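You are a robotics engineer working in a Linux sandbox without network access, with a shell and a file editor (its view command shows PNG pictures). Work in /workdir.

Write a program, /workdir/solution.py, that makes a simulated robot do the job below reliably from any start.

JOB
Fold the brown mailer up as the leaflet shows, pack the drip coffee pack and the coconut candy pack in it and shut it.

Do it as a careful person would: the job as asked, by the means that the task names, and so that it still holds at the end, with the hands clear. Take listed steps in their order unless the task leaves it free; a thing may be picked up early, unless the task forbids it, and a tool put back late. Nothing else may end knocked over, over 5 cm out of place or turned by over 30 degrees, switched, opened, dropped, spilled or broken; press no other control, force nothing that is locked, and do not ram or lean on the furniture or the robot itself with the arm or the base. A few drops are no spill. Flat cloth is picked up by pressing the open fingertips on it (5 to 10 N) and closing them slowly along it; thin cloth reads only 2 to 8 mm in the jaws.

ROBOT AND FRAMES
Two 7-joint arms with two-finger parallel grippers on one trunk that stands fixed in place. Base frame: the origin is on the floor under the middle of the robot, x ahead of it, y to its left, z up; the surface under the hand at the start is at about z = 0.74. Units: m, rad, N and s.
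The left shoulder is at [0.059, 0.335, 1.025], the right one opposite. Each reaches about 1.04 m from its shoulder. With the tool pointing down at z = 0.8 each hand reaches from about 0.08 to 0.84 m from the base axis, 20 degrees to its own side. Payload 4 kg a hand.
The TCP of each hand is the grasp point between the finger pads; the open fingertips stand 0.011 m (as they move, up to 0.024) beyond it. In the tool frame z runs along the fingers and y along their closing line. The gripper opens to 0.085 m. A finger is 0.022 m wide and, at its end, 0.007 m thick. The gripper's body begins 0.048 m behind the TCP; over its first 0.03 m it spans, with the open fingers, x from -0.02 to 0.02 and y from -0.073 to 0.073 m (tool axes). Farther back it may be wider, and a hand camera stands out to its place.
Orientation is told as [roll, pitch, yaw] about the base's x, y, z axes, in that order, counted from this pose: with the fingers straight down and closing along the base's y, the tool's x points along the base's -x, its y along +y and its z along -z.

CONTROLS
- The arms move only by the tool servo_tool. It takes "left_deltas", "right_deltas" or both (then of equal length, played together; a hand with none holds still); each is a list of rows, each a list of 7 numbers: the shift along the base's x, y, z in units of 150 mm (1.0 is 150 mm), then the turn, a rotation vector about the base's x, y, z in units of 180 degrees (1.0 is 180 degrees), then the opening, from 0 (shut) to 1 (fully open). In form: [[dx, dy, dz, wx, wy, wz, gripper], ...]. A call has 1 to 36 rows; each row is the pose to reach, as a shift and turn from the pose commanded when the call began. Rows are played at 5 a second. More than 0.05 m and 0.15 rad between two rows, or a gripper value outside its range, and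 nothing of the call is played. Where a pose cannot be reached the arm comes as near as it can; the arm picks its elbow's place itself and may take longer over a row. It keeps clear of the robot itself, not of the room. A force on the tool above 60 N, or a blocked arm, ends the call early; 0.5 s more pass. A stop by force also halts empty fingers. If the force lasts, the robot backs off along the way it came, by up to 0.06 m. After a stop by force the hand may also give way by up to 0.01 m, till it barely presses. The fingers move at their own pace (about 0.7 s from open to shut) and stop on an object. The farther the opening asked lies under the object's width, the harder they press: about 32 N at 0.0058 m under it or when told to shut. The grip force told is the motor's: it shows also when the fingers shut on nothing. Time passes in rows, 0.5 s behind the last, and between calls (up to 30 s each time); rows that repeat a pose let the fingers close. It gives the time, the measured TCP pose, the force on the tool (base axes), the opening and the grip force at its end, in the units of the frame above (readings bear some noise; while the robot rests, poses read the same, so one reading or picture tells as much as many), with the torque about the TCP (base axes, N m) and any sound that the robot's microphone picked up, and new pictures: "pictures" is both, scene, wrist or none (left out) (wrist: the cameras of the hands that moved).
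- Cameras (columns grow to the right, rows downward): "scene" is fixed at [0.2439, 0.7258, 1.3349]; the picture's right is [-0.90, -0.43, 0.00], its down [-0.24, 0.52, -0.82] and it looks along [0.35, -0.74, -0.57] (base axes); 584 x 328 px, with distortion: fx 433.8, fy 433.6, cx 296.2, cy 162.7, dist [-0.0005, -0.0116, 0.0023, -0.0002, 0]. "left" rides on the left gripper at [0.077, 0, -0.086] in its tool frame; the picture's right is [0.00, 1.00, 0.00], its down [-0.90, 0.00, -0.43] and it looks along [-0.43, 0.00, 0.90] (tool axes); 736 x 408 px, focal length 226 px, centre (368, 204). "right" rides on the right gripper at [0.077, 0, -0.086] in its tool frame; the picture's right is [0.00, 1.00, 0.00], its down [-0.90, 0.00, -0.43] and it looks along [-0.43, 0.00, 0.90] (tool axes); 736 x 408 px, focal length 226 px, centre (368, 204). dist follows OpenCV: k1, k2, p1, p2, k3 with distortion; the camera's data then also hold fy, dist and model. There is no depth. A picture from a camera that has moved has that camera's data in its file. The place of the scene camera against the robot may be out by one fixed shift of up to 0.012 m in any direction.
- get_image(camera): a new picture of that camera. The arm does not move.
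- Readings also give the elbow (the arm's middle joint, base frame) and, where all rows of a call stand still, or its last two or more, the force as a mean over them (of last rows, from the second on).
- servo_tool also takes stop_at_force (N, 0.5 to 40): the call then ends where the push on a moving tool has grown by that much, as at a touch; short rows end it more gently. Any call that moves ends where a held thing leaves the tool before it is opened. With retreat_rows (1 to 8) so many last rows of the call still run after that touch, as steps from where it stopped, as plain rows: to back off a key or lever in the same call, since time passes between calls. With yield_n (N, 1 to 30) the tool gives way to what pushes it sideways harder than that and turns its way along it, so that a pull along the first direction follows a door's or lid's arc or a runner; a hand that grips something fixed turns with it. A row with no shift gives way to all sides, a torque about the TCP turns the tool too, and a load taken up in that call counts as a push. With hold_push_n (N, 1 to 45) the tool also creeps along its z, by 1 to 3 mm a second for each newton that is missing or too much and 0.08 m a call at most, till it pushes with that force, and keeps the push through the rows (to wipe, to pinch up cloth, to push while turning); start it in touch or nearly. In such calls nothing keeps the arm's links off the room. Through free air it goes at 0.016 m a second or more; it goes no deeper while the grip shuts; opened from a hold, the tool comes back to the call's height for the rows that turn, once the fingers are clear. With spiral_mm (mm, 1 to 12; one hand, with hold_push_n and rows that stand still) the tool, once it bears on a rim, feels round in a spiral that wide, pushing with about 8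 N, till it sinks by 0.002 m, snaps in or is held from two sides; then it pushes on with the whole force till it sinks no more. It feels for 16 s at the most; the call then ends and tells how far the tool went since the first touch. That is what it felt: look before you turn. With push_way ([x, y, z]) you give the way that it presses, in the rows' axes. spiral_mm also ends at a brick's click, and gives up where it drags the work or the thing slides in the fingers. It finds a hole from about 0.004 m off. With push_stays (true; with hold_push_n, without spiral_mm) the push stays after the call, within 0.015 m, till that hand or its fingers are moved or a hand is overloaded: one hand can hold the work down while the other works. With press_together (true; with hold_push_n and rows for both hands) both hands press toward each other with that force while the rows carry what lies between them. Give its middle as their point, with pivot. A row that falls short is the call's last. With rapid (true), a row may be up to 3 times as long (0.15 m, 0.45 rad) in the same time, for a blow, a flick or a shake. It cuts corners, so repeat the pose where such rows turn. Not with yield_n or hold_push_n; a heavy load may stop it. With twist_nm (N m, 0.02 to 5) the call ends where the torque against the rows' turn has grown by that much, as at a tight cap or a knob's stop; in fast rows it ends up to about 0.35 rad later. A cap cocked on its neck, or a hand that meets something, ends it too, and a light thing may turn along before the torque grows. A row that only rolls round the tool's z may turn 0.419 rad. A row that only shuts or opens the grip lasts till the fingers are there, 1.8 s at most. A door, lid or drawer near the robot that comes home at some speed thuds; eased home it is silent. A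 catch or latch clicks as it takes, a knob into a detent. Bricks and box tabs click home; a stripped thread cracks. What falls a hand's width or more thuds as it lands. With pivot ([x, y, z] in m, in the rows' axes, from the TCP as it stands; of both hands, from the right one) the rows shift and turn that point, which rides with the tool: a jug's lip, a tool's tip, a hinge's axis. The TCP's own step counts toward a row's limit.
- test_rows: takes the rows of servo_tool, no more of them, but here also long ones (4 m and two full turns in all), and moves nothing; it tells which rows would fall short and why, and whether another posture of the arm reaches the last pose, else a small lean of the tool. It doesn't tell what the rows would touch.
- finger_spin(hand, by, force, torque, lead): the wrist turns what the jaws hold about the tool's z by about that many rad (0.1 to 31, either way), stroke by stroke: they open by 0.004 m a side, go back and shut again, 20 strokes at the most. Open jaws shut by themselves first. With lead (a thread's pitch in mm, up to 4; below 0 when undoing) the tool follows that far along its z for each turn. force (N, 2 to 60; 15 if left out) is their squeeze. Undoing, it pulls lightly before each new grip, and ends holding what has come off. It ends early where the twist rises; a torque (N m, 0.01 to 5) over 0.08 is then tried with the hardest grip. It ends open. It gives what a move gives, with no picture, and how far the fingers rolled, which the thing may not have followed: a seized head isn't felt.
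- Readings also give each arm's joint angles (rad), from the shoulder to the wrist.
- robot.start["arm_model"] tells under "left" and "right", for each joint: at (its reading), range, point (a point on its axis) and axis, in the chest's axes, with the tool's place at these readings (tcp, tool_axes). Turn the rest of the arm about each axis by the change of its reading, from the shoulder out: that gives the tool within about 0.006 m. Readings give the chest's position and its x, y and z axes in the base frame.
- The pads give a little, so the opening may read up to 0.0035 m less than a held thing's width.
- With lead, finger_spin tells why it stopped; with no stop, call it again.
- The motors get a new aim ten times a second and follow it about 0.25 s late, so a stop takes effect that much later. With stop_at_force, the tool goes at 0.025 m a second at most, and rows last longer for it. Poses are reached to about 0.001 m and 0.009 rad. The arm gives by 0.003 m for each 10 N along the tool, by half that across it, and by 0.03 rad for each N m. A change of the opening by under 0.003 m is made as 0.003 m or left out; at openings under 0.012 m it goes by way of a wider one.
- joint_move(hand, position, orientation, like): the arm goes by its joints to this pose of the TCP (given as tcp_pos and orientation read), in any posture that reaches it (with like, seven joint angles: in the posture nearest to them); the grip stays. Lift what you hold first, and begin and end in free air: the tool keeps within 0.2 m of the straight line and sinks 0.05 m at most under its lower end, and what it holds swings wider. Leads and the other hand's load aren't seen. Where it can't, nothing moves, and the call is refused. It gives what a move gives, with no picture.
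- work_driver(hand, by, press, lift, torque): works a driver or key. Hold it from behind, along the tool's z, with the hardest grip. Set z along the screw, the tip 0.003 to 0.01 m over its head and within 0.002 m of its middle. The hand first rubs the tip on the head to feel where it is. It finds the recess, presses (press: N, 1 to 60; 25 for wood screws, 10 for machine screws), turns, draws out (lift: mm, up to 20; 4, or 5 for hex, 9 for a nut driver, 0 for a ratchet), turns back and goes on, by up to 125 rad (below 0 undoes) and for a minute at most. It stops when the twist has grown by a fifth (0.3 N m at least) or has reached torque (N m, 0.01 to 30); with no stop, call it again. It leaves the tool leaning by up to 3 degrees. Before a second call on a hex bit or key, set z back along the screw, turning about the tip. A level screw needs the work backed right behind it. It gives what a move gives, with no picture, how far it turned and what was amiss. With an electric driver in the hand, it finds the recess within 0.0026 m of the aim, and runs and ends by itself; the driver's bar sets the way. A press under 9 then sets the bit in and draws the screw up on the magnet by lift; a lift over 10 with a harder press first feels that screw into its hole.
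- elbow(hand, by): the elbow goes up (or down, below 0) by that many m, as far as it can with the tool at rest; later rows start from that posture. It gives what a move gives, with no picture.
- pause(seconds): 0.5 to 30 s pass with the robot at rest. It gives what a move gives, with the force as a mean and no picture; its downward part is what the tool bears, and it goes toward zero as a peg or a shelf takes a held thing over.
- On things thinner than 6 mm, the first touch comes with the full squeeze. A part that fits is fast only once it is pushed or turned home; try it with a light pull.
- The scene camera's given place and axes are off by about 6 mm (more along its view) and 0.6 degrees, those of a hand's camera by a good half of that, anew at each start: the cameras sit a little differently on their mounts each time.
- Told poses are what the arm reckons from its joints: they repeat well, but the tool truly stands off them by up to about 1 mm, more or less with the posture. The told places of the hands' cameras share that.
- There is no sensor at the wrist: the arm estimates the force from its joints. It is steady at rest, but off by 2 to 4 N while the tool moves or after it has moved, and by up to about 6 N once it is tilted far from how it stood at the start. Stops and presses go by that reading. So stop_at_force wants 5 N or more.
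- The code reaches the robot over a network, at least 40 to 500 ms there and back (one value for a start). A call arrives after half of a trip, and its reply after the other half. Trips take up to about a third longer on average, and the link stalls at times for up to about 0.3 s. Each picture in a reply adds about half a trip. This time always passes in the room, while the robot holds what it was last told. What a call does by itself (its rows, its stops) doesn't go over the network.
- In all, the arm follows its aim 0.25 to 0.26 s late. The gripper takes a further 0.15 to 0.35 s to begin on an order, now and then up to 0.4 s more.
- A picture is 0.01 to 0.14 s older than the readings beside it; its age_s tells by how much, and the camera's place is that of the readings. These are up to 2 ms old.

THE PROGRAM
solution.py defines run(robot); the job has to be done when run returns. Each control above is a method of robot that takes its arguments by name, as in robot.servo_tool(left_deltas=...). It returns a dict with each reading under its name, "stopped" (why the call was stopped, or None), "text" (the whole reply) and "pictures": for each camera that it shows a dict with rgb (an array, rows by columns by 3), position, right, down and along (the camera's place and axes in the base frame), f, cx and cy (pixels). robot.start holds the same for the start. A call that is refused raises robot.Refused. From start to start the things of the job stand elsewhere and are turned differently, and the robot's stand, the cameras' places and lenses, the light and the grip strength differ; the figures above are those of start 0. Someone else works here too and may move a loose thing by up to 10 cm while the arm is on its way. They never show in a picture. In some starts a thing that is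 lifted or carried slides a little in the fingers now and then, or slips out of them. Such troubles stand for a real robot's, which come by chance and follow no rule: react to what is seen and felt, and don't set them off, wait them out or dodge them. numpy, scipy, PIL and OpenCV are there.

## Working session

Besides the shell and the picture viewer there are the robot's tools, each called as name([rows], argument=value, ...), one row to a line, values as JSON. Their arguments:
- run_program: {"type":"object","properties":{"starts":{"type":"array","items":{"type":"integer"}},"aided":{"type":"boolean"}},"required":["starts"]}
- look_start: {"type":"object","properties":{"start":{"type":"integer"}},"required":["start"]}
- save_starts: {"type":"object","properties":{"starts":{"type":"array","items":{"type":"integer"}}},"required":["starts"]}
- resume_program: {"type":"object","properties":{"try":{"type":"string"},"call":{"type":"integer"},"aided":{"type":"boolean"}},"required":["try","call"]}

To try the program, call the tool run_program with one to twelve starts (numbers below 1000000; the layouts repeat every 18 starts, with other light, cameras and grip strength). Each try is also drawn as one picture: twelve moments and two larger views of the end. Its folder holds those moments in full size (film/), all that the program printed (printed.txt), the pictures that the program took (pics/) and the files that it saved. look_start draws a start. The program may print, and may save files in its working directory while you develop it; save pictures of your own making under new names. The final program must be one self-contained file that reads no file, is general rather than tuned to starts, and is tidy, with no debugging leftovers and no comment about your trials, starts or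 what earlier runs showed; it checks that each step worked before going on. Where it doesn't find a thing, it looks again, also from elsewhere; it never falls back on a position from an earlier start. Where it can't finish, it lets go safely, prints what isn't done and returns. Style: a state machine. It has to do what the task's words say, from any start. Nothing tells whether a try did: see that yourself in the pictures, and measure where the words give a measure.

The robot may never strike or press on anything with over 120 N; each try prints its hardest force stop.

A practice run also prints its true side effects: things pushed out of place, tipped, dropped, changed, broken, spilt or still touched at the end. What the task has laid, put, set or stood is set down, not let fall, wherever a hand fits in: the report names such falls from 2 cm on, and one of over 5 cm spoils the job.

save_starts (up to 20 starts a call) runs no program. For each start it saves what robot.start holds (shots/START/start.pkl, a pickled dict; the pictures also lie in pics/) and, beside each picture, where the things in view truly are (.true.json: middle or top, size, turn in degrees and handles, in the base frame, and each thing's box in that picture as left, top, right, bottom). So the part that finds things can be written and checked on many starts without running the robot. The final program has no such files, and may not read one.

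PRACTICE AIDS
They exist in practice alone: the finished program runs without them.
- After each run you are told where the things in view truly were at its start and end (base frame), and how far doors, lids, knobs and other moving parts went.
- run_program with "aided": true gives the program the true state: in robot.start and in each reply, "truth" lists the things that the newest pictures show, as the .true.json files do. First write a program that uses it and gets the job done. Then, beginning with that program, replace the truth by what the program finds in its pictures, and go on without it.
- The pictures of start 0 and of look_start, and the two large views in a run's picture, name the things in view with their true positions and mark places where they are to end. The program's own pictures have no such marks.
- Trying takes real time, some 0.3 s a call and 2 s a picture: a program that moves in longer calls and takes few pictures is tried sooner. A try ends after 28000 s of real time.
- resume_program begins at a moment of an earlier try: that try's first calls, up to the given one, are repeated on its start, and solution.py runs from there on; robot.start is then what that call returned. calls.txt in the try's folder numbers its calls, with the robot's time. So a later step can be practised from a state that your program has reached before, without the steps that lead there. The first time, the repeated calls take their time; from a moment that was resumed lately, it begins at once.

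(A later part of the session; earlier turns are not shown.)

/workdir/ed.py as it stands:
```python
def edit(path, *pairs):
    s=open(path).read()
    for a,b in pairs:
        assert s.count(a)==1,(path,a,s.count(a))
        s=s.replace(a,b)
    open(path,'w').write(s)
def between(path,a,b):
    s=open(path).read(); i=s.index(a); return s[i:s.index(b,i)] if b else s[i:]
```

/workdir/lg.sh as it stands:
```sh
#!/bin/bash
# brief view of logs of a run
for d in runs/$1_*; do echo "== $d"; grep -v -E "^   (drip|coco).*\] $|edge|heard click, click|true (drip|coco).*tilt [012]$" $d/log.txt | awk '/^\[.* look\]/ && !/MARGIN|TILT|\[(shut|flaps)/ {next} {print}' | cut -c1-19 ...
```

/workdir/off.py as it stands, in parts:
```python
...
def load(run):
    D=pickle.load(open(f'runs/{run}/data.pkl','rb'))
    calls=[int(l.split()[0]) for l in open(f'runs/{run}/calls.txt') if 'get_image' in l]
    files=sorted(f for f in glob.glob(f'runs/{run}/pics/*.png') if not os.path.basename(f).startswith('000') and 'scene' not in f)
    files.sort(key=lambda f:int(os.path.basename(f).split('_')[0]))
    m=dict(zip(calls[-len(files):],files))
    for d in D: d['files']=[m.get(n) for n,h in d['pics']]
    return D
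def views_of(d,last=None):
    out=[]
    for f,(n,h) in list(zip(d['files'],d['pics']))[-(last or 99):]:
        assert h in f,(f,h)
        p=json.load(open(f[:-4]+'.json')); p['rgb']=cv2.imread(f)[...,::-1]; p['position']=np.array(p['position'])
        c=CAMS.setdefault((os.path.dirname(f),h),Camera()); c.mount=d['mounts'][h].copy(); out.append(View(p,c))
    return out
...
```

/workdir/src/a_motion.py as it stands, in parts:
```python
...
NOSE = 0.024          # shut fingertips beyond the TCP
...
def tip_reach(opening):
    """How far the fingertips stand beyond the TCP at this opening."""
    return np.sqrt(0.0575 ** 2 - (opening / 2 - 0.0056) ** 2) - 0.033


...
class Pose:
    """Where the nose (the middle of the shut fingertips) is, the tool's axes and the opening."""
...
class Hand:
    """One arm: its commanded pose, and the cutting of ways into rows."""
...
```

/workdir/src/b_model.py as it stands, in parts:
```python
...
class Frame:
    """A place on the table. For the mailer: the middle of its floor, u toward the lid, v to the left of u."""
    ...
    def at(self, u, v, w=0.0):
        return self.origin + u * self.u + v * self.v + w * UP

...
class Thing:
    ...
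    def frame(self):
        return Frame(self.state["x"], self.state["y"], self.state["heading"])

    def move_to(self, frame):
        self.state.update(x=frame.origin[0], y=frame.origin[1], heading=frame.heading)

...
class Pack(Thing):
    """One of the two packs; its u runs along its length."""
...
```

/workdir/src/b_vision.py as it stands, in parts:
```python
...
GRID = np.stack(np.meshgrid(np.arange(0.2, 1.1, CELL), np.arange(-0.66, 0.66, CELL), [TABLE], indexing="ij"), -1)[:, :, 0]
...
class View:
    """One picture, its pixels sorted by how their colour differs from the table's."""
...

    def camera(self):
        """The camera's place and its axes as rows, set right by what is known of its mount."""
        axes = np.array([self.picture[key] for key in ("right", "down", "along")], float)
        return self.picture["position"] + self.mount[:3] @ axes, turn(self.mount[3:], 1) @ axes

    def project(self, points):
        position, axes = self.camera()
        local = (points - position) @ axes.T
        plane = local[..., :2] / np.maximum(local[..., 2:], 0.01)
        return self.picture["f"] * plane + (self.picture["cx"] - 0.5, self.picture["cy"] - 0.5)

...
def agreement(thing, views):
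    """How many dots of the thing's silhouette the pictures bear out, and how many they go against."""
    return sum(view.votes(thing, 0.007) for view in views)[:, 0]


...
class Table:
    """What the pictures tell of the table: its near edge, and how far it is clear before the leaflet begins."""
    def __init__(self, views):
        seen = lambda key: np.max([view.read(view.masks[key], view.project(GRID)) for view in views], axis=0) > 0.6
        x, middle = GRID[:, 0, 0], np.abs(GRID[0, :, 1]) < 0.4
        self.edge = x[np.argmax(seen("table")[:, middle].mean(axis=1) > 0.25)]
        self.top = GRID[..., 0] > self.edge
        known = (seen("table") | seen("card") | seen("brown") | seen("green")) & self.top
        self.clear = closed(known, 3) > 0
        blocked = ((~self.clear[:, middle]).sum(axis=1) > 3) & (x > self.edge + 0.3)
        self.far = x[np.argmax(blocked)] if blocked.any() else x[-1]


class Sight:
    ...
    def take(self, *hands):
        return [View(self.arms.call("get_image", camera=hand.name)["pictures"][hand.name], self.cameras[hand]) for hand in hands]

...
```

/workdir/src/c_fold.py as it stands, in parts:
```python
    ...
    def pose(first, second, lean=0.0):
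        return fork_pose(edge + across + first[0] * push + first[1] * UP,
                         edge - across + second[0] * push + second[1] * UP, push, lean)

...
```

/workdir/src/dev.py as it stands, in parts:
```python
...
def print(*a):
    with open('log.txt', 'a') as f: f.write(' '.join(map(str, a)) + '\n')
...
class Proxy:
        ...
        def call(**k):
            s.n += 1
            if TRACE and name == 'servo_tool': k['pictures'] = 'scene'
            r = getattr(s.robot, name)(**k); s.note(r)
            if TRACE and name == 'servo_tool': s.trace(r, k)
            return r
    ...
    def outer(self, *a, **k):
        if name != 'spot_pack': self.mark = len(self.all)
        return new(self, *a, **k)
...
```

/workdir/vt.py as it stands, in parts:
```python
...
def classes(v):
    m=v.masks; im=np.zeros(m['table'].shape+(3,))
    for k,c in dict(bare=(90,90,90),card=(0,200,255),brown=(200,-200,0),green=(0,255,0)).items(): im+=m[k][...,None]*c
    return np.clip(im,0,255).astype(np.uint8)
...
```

run_program(starts=[14,25,26,27], aided=true)

```text
start 14: the program ran to its end; ended at 901 s after 301 calls; force stops 0; side effects: none; picture: runs/048_start14/film.png
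truly, at the start (base frame, m): brown mailer middle [0.57, 0.0, 0.741], turned -5.0 degrees; drip coffee pack middle [0.733, 0.417, 0.749], turned 97.0 degrees; brown mailer inside top [0.571, 0.004, 0.743], turned -5.0 degrees; coconut candy pack middle [0.597, -0.249, 0.749], turned -33.0 degrees; brown mailer tuck flap middle [0.595, 0.271, 0.741], turned to -0.0 degrees (shut 90.0, open 0.0); brown mailer left lid wing middle [0.477, 0.195, 0.741], turned to 0.0 degrees (shut 90.0, open 0.0); brown mailer lid middle [0.587, 0.183, 0.741], turned to -0.0 degrees (shut 90.0, open 0.0); brown mailer right lid wing middle [0.697, 0.174, 0.741], turned to 0.0 degrees (shut 90.0, open 0.0); brown mailer back wall middle [0.579, 0.093, 0.741], turned to -0.0 degrees (shut 90.0, open 0.0); brown mailer left back ear middle [0.457, 0.102, 0.741], turned to 0.0 degrees (shut 90.0, open 0.0); brown mailer left front ear middle [0.44, -0.08, 0.741], turned to -0.0 degrees (shut 90.0, open 0.0); brown mailer front wall middle [0.562, -0.093, 0.741], turned to 0.0 degrees (shut 90.0, open 0.0); brown mailer right back ear middle [0.701, 0.08, 0.741], turned to 0.0 degrees (shut 90.0, open 0.0); brown mailer left outer wall middle [0.441, 0.012, 0.741], turned to -0.0 degrees (shut 90.0, open 0.0); brown mailer left wall top middle [0.406, 0.015, 0.741], turned to 0.0 degrees (shut 90.0, open 0.0); brown mailer left inner wall middle [0.372, 0.018, 0.741], turned to 0.0 degrees (shut 90.0, open 0.0)
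truly, at the end (base frame, m): brown mailer left wall top middle [0.508, -0.098, 0.805], turned to 80.6 degrees (shut 90.0, open 0.0); brown mailer right wall top middle [0.506, 0.092, 0.805], turned to 81.7 degrees (shut 90.0, open 0.0); brown mailer left outer wall middle [0.508, -0.102, 0.773], turned to 89.6 degrees (shut 90.0, open 0.0); brown mailer right outer wall middle [0.506, 0.095, 0.773], turned to 89.6 degrees (shut 90.0, open 0.0); brown mailer left lid wing middle [0.508, -0.085, 0.779], turned to 102.1 degrees (shut 90.0, open 0.0); brown mailer right lid wing middle [0.506, 0.079, 0.779], turned to 102.2 degrees (shut 90.0, open 0.0); brown mailer left inner wall middle [0.508, -0.095, 0.775], turned to 98.7 degrees (shut 90.0, open 0.0); brown mailer right inner wall middle [0.506, 0.088, 0.774], turned to 97.5 degrees (shut 90.0, open 0.0); brown mailer lid middle [0.507, -0.003, 0.802], turned to 91.0 degrees (shut 90.0, open 0.0); brown mailer back wall middle [0.446, -0.004, 0.773], turned to 91.2 degrees (shut 90.0, open 0.0); brown mailer front wall middle [0.569, -0.002, 0.773], turned to 89.2 degrees (shut 90.0, open 0.0)
truly, parts that move: brown mailer tuck flap turns from 90 (shut) to 0 (open) degrees: -0 at the start, -1.1 to 120.3 on the way, 88.6 at the end; brown mailer left lid wing turns from 90 (shut) to 0 (open) degrees: 0 at the start, 0 to 172 on the way, 102.1 at the end; brown mailer lid turns from 90 (shut) to 0 (open) degrees: -0 at the start, -27.9 to 91 on the way, 91 at the end; brown mailer right lid wing turns from 90 (shut) to 0 (open) degrees: 0 at the start, 0 to 172 on the way, 102.2 at the end; brown mailer back wall turns from 90 (shut) to 0 (open) degrees: -0 at the start, -0 to 154.1 on the way, 91.2 at the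 end; brown mailer left back ear turns from 90 (shut) to 0 (open) degrees: 0 at the start, -56.2 to 149.2 on the way, 89.6 at the end; brown mailer left front ear turns from 90 (shut) to 0 (open) degrees: -0 at the start, -47.6 to 151.7 on the way, 89.5 at the end; brown mailer front wall turns from 90 (shut) to 0 (open) degrees: 0 at the start, 0 to 151.7 on the way, 89.2 at the end

start 25: the program ran to its end; ended at 892 s after 339 calls; force stops 0; side effects: none; picture: runs/048_start25/film.png
truly, at the start (base frame, m): brown mailer middle [0.466, -0.046, 0.741], turned -112.0 degrees; drip coffee pack middle [0.674, 0.182, 0.749], turned 176.0 degrees; brown mailer inside top [0.47, -0.048, 0.743], turned -112.0 degrees; coconut candy pack middle [0.483, -0.356, 0.749], turned -114.0 degrees; brown mailer right lid wing middle [0.597, -0.219, 0.741], turned to 0.0 degrees (shut 90.0, open 0.0); brown mailer right back ear middle [0.505, -0.194, 0.741], turned to 0.0 degrees (shut 90.0, open 0.0); brown mailer right inner wall middle [0.391, -0.231, 0.741], turned to 0.0 degrees (shut 90.0, open 0.0); brown mailer right wall top middle [0.404, -0.199, 0.741], turned to 0.0 degrees (shut 90.0, open 0.0); brown mailer right outer wall middle [0.417, -0.167, 0.741], turned to 0.0 degrees (shut 90.0, open 0.0); brown mailer left front ear middle [0.428, 0.102, 0.741], turned to -0.0 degrees (shut 90.0, open 0.0); brown mailer left wall top middle [0.529, 0.106, 0.741], turned to 0.0 degrees (shut 90.0, open 0.0); brown mailer left outer wall middle [0.516, 0.074, 0.741], turned to 0.0 degrees (shut 90.0, open 0.0); brown mailer left inner wall middle [0.542, 0.138, 0.741], turned to 0.0 degrees (shut 90.0, open 0.0); brown mailer lid middle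 [0.637, -0.116, 0.741], turned to -0.0 degrees (shut 90.0, open 0.0); brown mailer back wall middle [0.553, -0.082, 0.741], turned to -0.0 degrees (shut 90.0, open 0.0); brown mailer tuck flap middle [0.719, -0.149, 0.741], turned to -0.0 degrees (shut 90.0, open 0.0)
truly, at the end (base frame, m): brown mailer left wall top middle [0.505, -0.094, 0.805], turned to 80.7 degrees (shut 90.0, open 0.0); brown mailer right wall top middle [0.507, 0.096, 0.805], turned to 80.5 degrees (shut 90.0, open 0.0); brown mailer left outer wall middle [0.505, -0.098, 0.773], turned to 89.6 degrees (shut 90.0, open 0.0); brown mailer right outer wall middle [0.507, 0.099, 0.773], turned to 89.6 degrees (shut 90.0, open 0.0); brown mailer left lid wing middle [0.505, -0.081, 0.779], turned to 102.9 degrees (shut 90.0, open 0.0); brown mailer right lid wing middle [0.507, 0.083, 0.779], turned to 102.9 degrees (shut 90.0, open 0.0); brown mailer left inner wall middle [0.505, -0.091, 0.775], turned to 98.6 degrees (shut 90.0, open 0.0); brown mailer right inner wall middle [0.507, 0.092, 0.775], turned to 98.7 degrees (shut 90.0, open 0.0); brown mailer lid middle [0.506, 0.001, 0.802], turned to 91.0 degrees (shut 90.0, open 0.0); brown mailer back wall middle [0.445, 0.002, 0.773], turned to 91.2 degrees (shut 90.0, open 0.0); brown mailer front wall middle [0.568, 0.0, 0.773], turned to 89.2 degrees (shut 90.0, open 0.0)
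truly, parts that move: brown mailer right lid wing turns from 90 (shut) to 0 (open) degrees: 0 at the start, 0 to 172 on the way, 102.9 at the end; brown mailer right back ear turns from 90 (shut) to 0 (open) degrees: 0 at the start, -53.7 to 149.8 on the way, 89.6 at the end; brown mailer right inner wall turns from 90 (shut) to 0 (open) degrees: 0 at the start, 0 to 110 on the way, 98.7 at the end; brown mailer right wall top turns from 90 (shut) to 0 (open) degrees: 0 at the start, 0 to 98.7 on the way, 80.5 at the end; brown mailer right outer wall turns from 90 (shut) to 0 (open) degrees: 0 at the start, 0 to 90.4 on the way, 89.6 at the end; brown mailer left front ear turns from 90 (shut) to 0 (open) degrees: -0 at the start, -49 to 150.6 on the way, 89.5 at the end; brown mailer left wall top turns from 90 (shut) to 0 (open) degrees: 0 at the start, 0 to 98.3 on the way, 80.7 at the end; brown mailer left outer wall turns from 90 (shut) to 0 (open) degrees: 0 at the start, 0 to 90.4 on the way, 89.6 at the end

start 26: the program ran to its end; ended at 961 s after 325 calls; force stops 0; side effects: none; picture: runs/048_start26/film.png
truly, at the start (base frame, m): brown mailer middle [0.559, 0.081, 0.741], turned -53.0 degrees; drip coffee pack middle [0.633, 0.449, 0.749], turned -108.0 degrees; brown mailer inside top [0.562, 0.083, 0.743], turned -53.0 degrees; coconut candy pack middle [0.8, -0.238, 0.749], turned -154.0 degrees; brown mailer left inner wall middle [0.44, 0.24, 0.741], turned to 0.0 degrees (shut 90.0, open 0.0); brown mailer left back ear middle [0.56, 0.233, 0.741], turned to 0.0 degrees (shut 90.0, open 0.0); brown mailer left lid wing middle [0.642, 0.28, 0.741], turned to 0.0 degrees (shut 90.0, open 0.0); brown mailer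 left wall top middle [0.461, 0.213, 0.741], turned to 0.0 degrees (shut 90.0, open 0.0); brown mailer left outer wall middle [0.482, 0.185, 0.741], turned to 0.0 degrees (shut 90.0, open 0.0); brown mailer left front ear middle [0.412, 0.124, 0.741], turned to -0.0 degrees (shut 90.0, open 0.0); brown mailer back wall middle [0.634, 0.136, 0.741], turned to -0.0 degrees (shut 90.0, open 0.0); brown mailer lid middle [0.707, 0.19, 0.741], turned to -0.0 degrees (shut 90.0, open 0.0); brown mailer tuck flap middle [0.778, 0.243, 0.741], turned to -0.0 degrees (shut 90.0, open 0.0); brown mailer front wall middle [0.485, 0.025, 0.741], turned to 0.0 degrees (shut 90.0, open 0.0)
truly, at the end (base frame, m): brown mailer left wall top middle [0.505, -0.094, 0.805], turned to 81.5 degrees (shut 90.0, open 0.0); brown mailer right wall top middle [0.503, 0.096, 0.805], turned to 80.9 degrees (shut 90.0, open 0.0); brown mailer left outer wall middle [0.505, -0.097, 0.773], turned to 89.6 degrees (shut 90.0, open 0.0); brown mailer left lid wing middle [0.505, -0.081, 0.779], turned to 102.0 degrees (shut 90.0, open 0.0); brown mailer left inner wall middle [0.505, -0.09, 0.775], turned to 97.8 degrees (shut 90.0, open 0.0); brown mailer right outer wall middle [0.503, 0.1, 0.773], turned to 89.6 degrees (shut 90.0, open 0.0); brown mailer right lid wing middle [0.503, 0.083, 0.779], turned to 102.0 degrees (shut 90.0, open 0.0); brown mailer right inner wall middle [0.503, 0.092, 0.775], turned to 98.4 degrees (shut 90.0, open 0.0); brown mailer lid middle [0.504, 0.001, 0.802], turned to 91.0 degrees (shut 90.0, open 0.0); brown mailer back wall middle [0.443, 0.0, 0.773], turned to 91.2 degrees (shut 90.0, open 0.0); brown mailer front wall middle [0.566, 0.002, 0.773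], turned to 89.2 degrees (shut 90.0, open 0.0)
truly, parts that move: brown mailer left inner wall turns from 90 (shut) to 0 (open) degrees: 0 at the start, 0 to 108.8 on the way, 97.8 at the end; brown mailer left back ear turns from 90 (shut) to 0 (open) degrees: 0 at the start, -55.2 to 149.1 on the way, 89.6 at the end; brown mailer left lid wing turns from 90 (shut) to 0 (open) degrees: 0 at the start, 0 to 172 on the way, 102 at the end; brown mailer left wall top turns from 90 (shut) to 0 (open) degrees: 0 at the start, 0 to 98.7 on the way, 81.5 at the end; brown mailer left outer wall turns from 90 (shut) to 0 (open) degrees: 0 at the start, 0 to 90.3 on the way, 89.6 at the end; brown mailer left front ear turns from 90 (shut) to 0 (open) degrees: -0 at the start, -47.1 to 150.2 on the way, 89.5 at the end; brown mailer back wall turns from 90 (shut) to 0 (open) degrees: -0 at the start, -0 to 153.8 on the way, 91.2 at the end; brown mailer lid turns from 90 (shut) to 0 (open) degrees: -0 at the start, -27.7 to 91 on the way, 91 at the end

start 27: the program ran to its end; ended at 926 s after 324 calls; force stops 0; side effects: none; picture: runs/048_start27/film.png
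truly, at the start (base frame, m): brown mailer middle [0.52, 0.023, 0.741], turned -99.0 degrees; drip coffee pack middle [0.738, 0.18, 0.749], turned -175.0 degrees; brown mailer inside top [0.524, 0.022, 0.743], turned -99.0 degrees; coconut candy pack middle [0.682, -0.262, 0.749], turned 21.0 degrees; brown mailer right inner wall middle [0.488, -0.174, 0.741], turned to 0.0 degrees (shut 90.0, open 0.0); brown mailer right wall top middle [0.494, -0.14, 0.741], turned to 0.0 degrees (shut 90.0, open 0.0); brown mailer right outer wall middle [0.499, -0.106, 0.741], turned to 0.0 degrees (shut 90.0, open 0.0); brown mailer right back ear middle [0.591, -0.113, 0.741], turned to 0.0 degrees (shut 90.0, open 0.0); brown mailer right front ear middle [0.41, -0.083, 0.741], turned to -0.0 degrees (shut 90.0, open 0.0); brown mailer right lid wing middle [0.685, -0.116, 0.741], turned to 0.0 degrees (shut 90.0, open 0.0); brown mailer back wall middle [0.612, 0.008, 0.741], turned to -0.0 degrees (shut 90.0, open 0.0); brown mailer front wall middle [0.429, 0.038, 0.741], turned to 0.0 degrees (shut 90.0, open 0.0)
truly, at the end (base frame, m): brown mailer right wall top middle [0.506, 0.095, 0.805], turned to 80.5 degrees (shut 90.0, open 0.0); brown mailer left wall top middle [0.508, -0.095, 0.805], turned to 80.8 degrees (shut 90.0, open 0.0); brown mailer right outer wall middle [0.506, 0.099, 0.773], turned to 89.6 degrees (shut 90.0, open 0.0); brown mailer left outer wall middle [0.508, -0.098, 0.773], turned to 89.6 degrees (shut 90.0, open 0.0); brown mailer right lid wing middle [0.505, 0.082, 0.779], turned to 102.3 degrees (shut 90.0, open 0.0); brown mailer right inner wall middle [0.506, 0.091, 0.775], turned to 98.7 degrees (shut 90.0, open 0.0);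 brown mailer left inner wall middle [0.508, -0.091, 0.775], turned to 98.4 degrees (shut 90.0, open 0.0); brown mailer lid middle [0.506, 0.0, 0.802], turned to 91.3 degrees (shut 90.0, open 0.0); brown mailer back wall middle [0.446, -0.001, 0.773], turned to 90.9 degrees (shut 90.0, open 0.0); brown mailer front wall middle [0.569, 0.001, 0.773], turned to 89.5 degrees (shut 90.0, open 0.0)
truly, parts that move: brown mailer right inner wall turns from 90 (shut) to 0 (open) degrees: 0 at the start, 0 to 108.4 on the way, 98.7 at the end; brown mailer right wall top turns from 90 (shut) to 0 (open) degrees: 0 at the start, -0.2 to 98.5 on the way, 80.5 at the end; brown mailer right outer wall turns from 90 (shut) to 0 (open) degrees: 0 at the start, 0 to 90.4 on the way, 89.6 at the end; brown mailer right back ear turns from 90 (shut) to 0 (open) degrees: 0 at the start, -57.2 to 149.1 on the way, 89.6 at the end; brown mailer right front ear turns from 90 (shut) to 0 (open) degrees: -0 at the start, -56.3 to 149.8 on the way, 89.6 at the end; brown mailer right lid wing turns from 90 (shut) to 0 (open) degrees: 0 at the start, 0 to 172 on the way, 102.3 at the end; brown mailer back wall turns from 90 (shut) to 0 (open) degrees: -0 at the start, -0.1 to 154.4 on the way, 90.9 at the end; brown mailer front wall turns from 90 (shut) to 0 (open) degrees: 0 at the start, 0 to 154.2 on the way, 89.5 at the end
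```

```bash
cd /workdir; ./lg.sh 048 24
```

```text
== runs/048_start14
[survey survey] #8 t=12 (0.571,-0.000,85) err 1.0,-0.5,-0.2 [548   6]
49.3/13.6 49.3/13.1 [sides confirm 344] #129 t=412 (0.502,-0.002,180) err 0.3,-0.4,0.3 F=91/89 B=90/89 [111   8]
49.6/12.9 49.6/12.9 49.6/13.1    inside coco (0.502,-0.004,-90) err [-1.  1.] 0 [1. 2.] True
51.5/10.8 [pack confirm 936] #227 t=654 (0.503,-0.003,180) err 1.1,0.4,0.4 F=89/88 [191  14]
51.5/10.8 51.5/10.8    inside drip (0.503,-0.004,-90) err [-0. -1.] -1 [0. 1.] True
[flaps confirm 429] #243 t=689 (0.503,-0.003,180) err -0.2,-0.1,0.4 [74 12]
[flaps look] #260 t=749 (0.505,-0.002,181) err -0.1,0.5,-0.3 T=62/61 Rw=102/99 MARGIN l4 0.18 [611   9]
[flaps confirm 955] #265 t=760 (0.505,-0.002,181) err -1.1,0.5,-0.3 [230   6]
[flaps look] #278 t=803 (0.507,-0.003,181) err 0.3,-0.3,-0.4 Lw=102/99 MARGIN r4 0.21 [595   8]
[shut look] #301 t=900 (0.509,-0.004,181) err 1.9,-0.6,-0.4 lid=-13/93 T=62/88 ELBOW 1.06 [588   0]
The mailer is folded, packed and shut.
== runs/048_start25
[survey survey] #8 t=14 (0.466,-0.046,338) err 0.1,-0.3,-0.2 [571   2]
49.6/12.2 49.6/12.5 51.2/12.0 51.2/12.7 49.6/12.5 49.6/12.1 49.6/11.9    inside coco (0.502,0.003,90) err [-0. -0.] -0 [ 0. -2.] True
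51.5/12.0 [pack confirm 432] #265 t=658 (0.502,0.000,180) err 0.6,-0.7,-0.0 [113  19]
51.5/11.8 51.5/11.5    inside drip (0.504,0.000,90) err [ 2. -2.] -0 [-2.  1.] True
[flaps confirm 283] #281 t=690 (0.502,0.001,180) err -1.3,-0.2,-0.1 [73 21]
[flaps look] #298 t=750 (0.504,0.001,180) err -0.2,-0.3,-0.3 lid=-13/-11 T=61/61 Rw=103/100 MARGIN l4 0.21 [543  20]
[flaps confirm 682] #303 t=759 (0.504,0.001,180) err -1.2,-0.3,-0.3 [159  25]
[flaps look] #316 t=804 (0.507,0.001,179) err 0.8,0.3,0.5 Lw=103/100 MARGIN r4 0.19 [566   8]
[shut look] #339 t=892 (0.508,0.001,179) err 1.8,0.0,0.2 lid=-13/93 T=61/88 [588   0]
The mailer is folded, packed and shut.
== runs/048_start26
   drip (0.000,0.000,0) err [-633. -449.] -72 [ 0 38] NO
   drip (0.000,0.000,0) err [-633. -449.] -72 [ 0 40] NO
[survey survey] #20 t=56 (0.559,0.080,36) err 0.3,-0.9,-0.9 MARGIN l7 0.25 [500   1]
51.3/17.1 51.3/17.7 [place_blank look] #47 t=120 (0.553,0.004,87) err -0.7,-0.7,-0.6 MARGIN r7 0.25 [606   2]
49.5/18.4   #230 true coco [0.8, -0.238, 0.749] -> [0.531, -0.206, 0.771] yaw -154->91 tilt 11
49.5/17.9 49.5/17.5    inside coco (0.499,0.002,-90) err [ 0. -2.] 0 [-1. -1.] True
51.3/14.6 [pack confirm 603] #251 t=716 (0.499,0.001,180) err -0.2,-0.1,0.5 [132  42]
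50.7/17.0 50.7/16.6    inside drip (0.499,-0.002,-89) err [-0. -3.] -0 [-0.  3.] True
[flaps confirm 565] #267 t=750 (0.499,0.001,181) err -1.1,-0.1,0.5 [72 19]
[flaps look] #284 t=809 (0.501,0.003,181) err -0.0,1.6,-0.2 T=62/59 Rw=102/99 MARGIN l4 0.19 [539  23]
[flaps confirm 965] #289 t=820 (0.501,0.003,181) err -1.0,1.6,-0.2 [201  14]
[flaps look] #302 t=862 (0.503,0.002,181) err -0.8,0.6,-0.1 Lw=102/99 MARGIN r4 0.21 ELBOW 1.09 [552  24]
[shut look] #325 t=960 (0.505,0.001,181) err 0.9,0.4,-0.0 lid=-13/92 T=61/88 ELBOW 1.07 [571   2]
The mailer is folded, packed and shut.
== runs/048_start27
[survey survey] #8 t=16 (0.521,0.022,351) err 1.1,-0.8,0.0 [592   3]
51.2/13.4 51.2/12.1 49.2/13.3 49.2/13.3 49.2/13.4    inside coco (0.501,-0.000,-89) err [-0. -1.] 1 [2. 0.] True
51.2/13.2   #250 true drip [0.757, 0.325, 0.749] -> [0.531, 0.21, 0.775] yaw -175->-89 tilt 3
[pack confirm 893] #250 t=687 (0.503,-0.000,181) err 1.7,-0.1,0.5 [189  17]
51.2/12.8 51.2/12.6    inside drip (0.503,0.000,-89) err [0. 1.] -0 [-1.  1.] True
[flaps confirm 412] #266 t=722 (0.502,0.001,181) err 0.5,0.6,0.5 [74 24]
[flaps look] #283 t=781 (0.504,0.001,181) err 0.1,0.7,0.1 lid=-14/-12 T=61/62 Rw=103/99 MARGIN l4 0.19 [605   8]
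[flaps confirm 896] #288 t=791 (0.504,0.001,181) err -0.9,0.7,0.1 [224   8]
[flaps look] #301 t=832 (0.508,0.001,181) err 0.9,0.6,0.0 Lw=102/99 MARGIN r4 0.22 ELBOW 1.04 [600  16]
[shut look] #324 t=925 (0.509,-0.000,181) err 2.1,-0.3,-0.1 lid=-14/93 T=60/88 ELBOW 1.09 [548   0]
The mailer is folded, packed and shut.
```

```bash
cd /workdir && cat > o1.py <<'E'
from off import *
D=load('048_start26'); d=D[1]; V=views_of(d); print(d['args'],d['pics'])
pk=Pack("drip coffee pack", "brown", 0.115, 0.052, 0.019); pk.move_to(Frame(.633,.449,-108)); ims=[]
for v in V:
    c=v.project(pk.frame.at(0,0,.019)); print(np.round(c),agreement(pk,[v]))
    x,y=np.clip(np.round(c).astype(int),(90,60),(736-90,408-60))
    ims.append(np.vstack([cv2.resize(i[y-60:y+60,x-90:x+90],None,fx=2,fy=2) for i in (np.ascontiguousarray(v.picture['rgb'][...,::-1]),classes(v))]))
cv2.imwrite('v.png',np.hstack(ims))
E
python3 o1.py
```

```text
drip coffee pack [(4, 'left'), (5, 'right'), (7, 'left'), (8, 'right')]
[331. 242.] [158.01361  51.52891]
[  566. -1866.] [0. 0.]
[ 521. -551.] [0. 0.]
[349. 265.] [ 5.2259903 12.142956 ]
```

View /workdir/v.png

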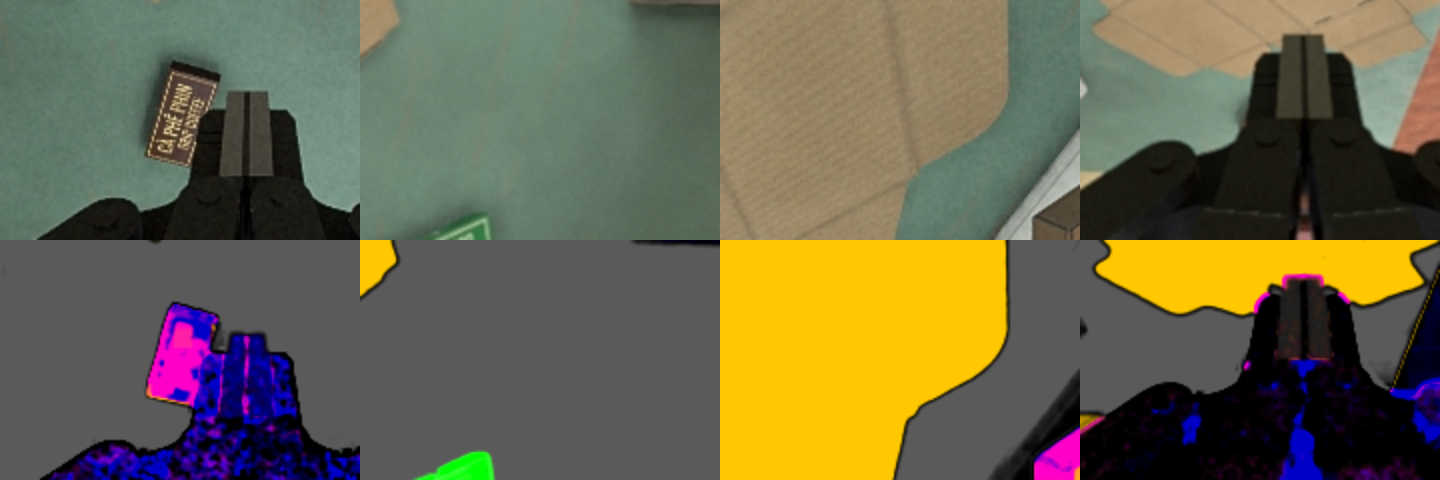

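```bash
cd /workdir && python3 - <<'E'
from ed import *
edit('src/b_vision.py',
('''    def camera(self):
        """The camera's place''','''    def hide_fingers(self, pose):
        tip = tip_reach(pose.opening) - NOSE
        rings = ((0.012, pose.opening / 2, 0.013, tip), (0.02, 0.4 * pose.opening, 0.032, tip - 0.05), (0.02, 0, 0.07, -0.085))
        for finger in (-1, 1):
            for part in (rings[:2], rings[1:]):
                corners = [(side * x, finger * y, z) for x, inner, thick, z in part for side in (-1, 1) for y in (inner, inner + thick)]
                hull = cv2.convexHull(np.round(self.project(pose.nose + corners @ pose.axes.T)).astype(np.int32))
                for mask in self.masks.values():
                    cv2.fillConvexPoly(mask, hull, 0)
        return self

    def camera(self):
        """The camera's place'''),
('''        return [View(self.arms.call("get_image", camera=hand.name)["pictures"][hand.name], self.cameras[hand]) for hand in hands]''',
'''        pictures = {hand: self.arms.call("get_image", camera=hand.name)["pictures"][hand.name] for hand in hands}
        return [View(picture, self.cameras[hand]).hide_fingers(hand.measured) for hand, picture in pictures.items()]'''),
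('''        self.top = GRID[..., 0] > self.edge
''','''        across = seen("table")[(x > self.edge) & (x < self.edge + 0.45)].mean(axis=0) > 0.25
        self.top = np.outer(x > self.edge, np.maximum.accumulate(across) & np.maximum.accumulate(across[::-1])[::-1])
'''))
E
cat > o1.py <<'E'
from off import *
def toolpose(p,start,h,o):
    H=Hand(h,start).measured; s=start['pictures'][h]; A0=np.array([s[k] for k in ('right','down','along')]); A=np.array([p[k] for k in ('right','down','along')])
    R=A.T@A0; return Pose(p['position']+R@(H.nose-s['position']),R@H.axes,o)
st=pickle.load(open('shots/14/start.pkl','rb')); D=load('048_start14'); ims=[]
V=views_of(D[2]); T=Table(V); print(T.edge,T.far,GRID[0,T.top[-1],1][[0,-1]])
for d,o in ((D[2],0),(D[3],.078)):
    v=views_of(d)[-1]; v.masks['red'][:]=1; v.hide_fingers(toolpose(v.picture,st,d['pics'][-1][1],o))
    im=v.picture['rgb'][...,::-1].copy(); im[v.masks['red']==0]=im[v.masks['red']==0]//2+(0,0,110); ims.append(im[190:])
cv2.imwrite('v.png',np.hstack(ims))
for r in ('048_start25','048_start26','048_start27','047_start5','047_start4','047_start6'):
    D=load(r); d=[d for d in D if d['kind']=='survey'][0]; T=Table(views_of(d,4)); print(r,round(T.edge,3),round(T.far,3),GRID[0,T.top[-1],1][[0,-1]].round(2))
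E
python3 o1.py
```

```text
0.37400000000000017 0.8540000000000005 [-0.63   0.654]
048_start25 0.32 0.806 [-0.66  0.61]
048_start26 0.368 0.902 [-0.53  0.65]
048_start27 0.374 0.89 [-0.66  0.62]
047_start5 0.476 0.98 [-0.63  0.65]
047_start4 0.374 0.854 [-0.62  0.64]
047_start6 0.326 0.824 [-0.62  0.65]
```

View /workdir/v.png

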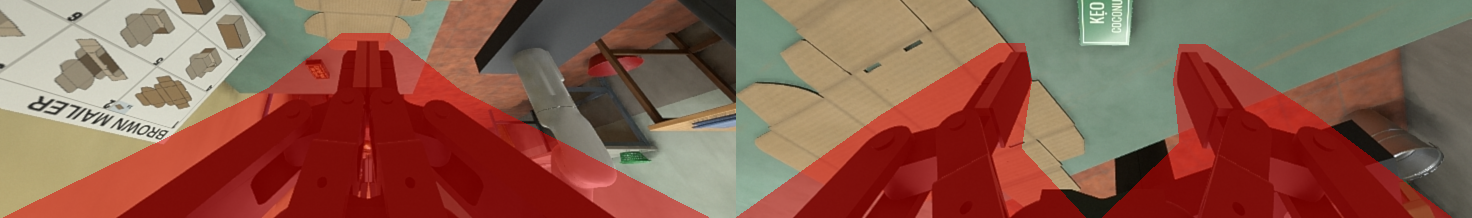

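```bash
cd /workdir && wc -l src/*.py && cat build.sh lg.sh
```

```text
  270 src/a_motion.py
  130 src/b_model.py
  357 src/b_vision.py
  217 src/c_clear.py
  307 src/c_fold.py
  149 src/c_shut.py
  202 src/d_job.py
  129 src/dev.py
 1761 total
#!/bin/bash
cd /workdir
if [ "$1" = final ]; then cat src/[a-d]_*.py > solution.py; else cat src/[a-d]_*.py src/dev.py "$@" > solution.py; fi
python3 -c "import ast;ast.parse(open('solution.py').read())"
#!/bin/bash
# brief view of logs of a run
for d in runs/$1_*; do echo "== $d"; grep -v -E "^   (drip|coco).*\] $|edge|heard click, click|true (drip|coco).*tilt [012]$" $d/log.txt | awk '/^\[.* look\]/ && !/MARGIN|TILT|\[(shut|flaps)/ {next} {print}' | cut -c1-190 | awk '/^   grip/ {printf "%s/%s ", $2, $3; next} {print}' | head -${2:-40}; done
```

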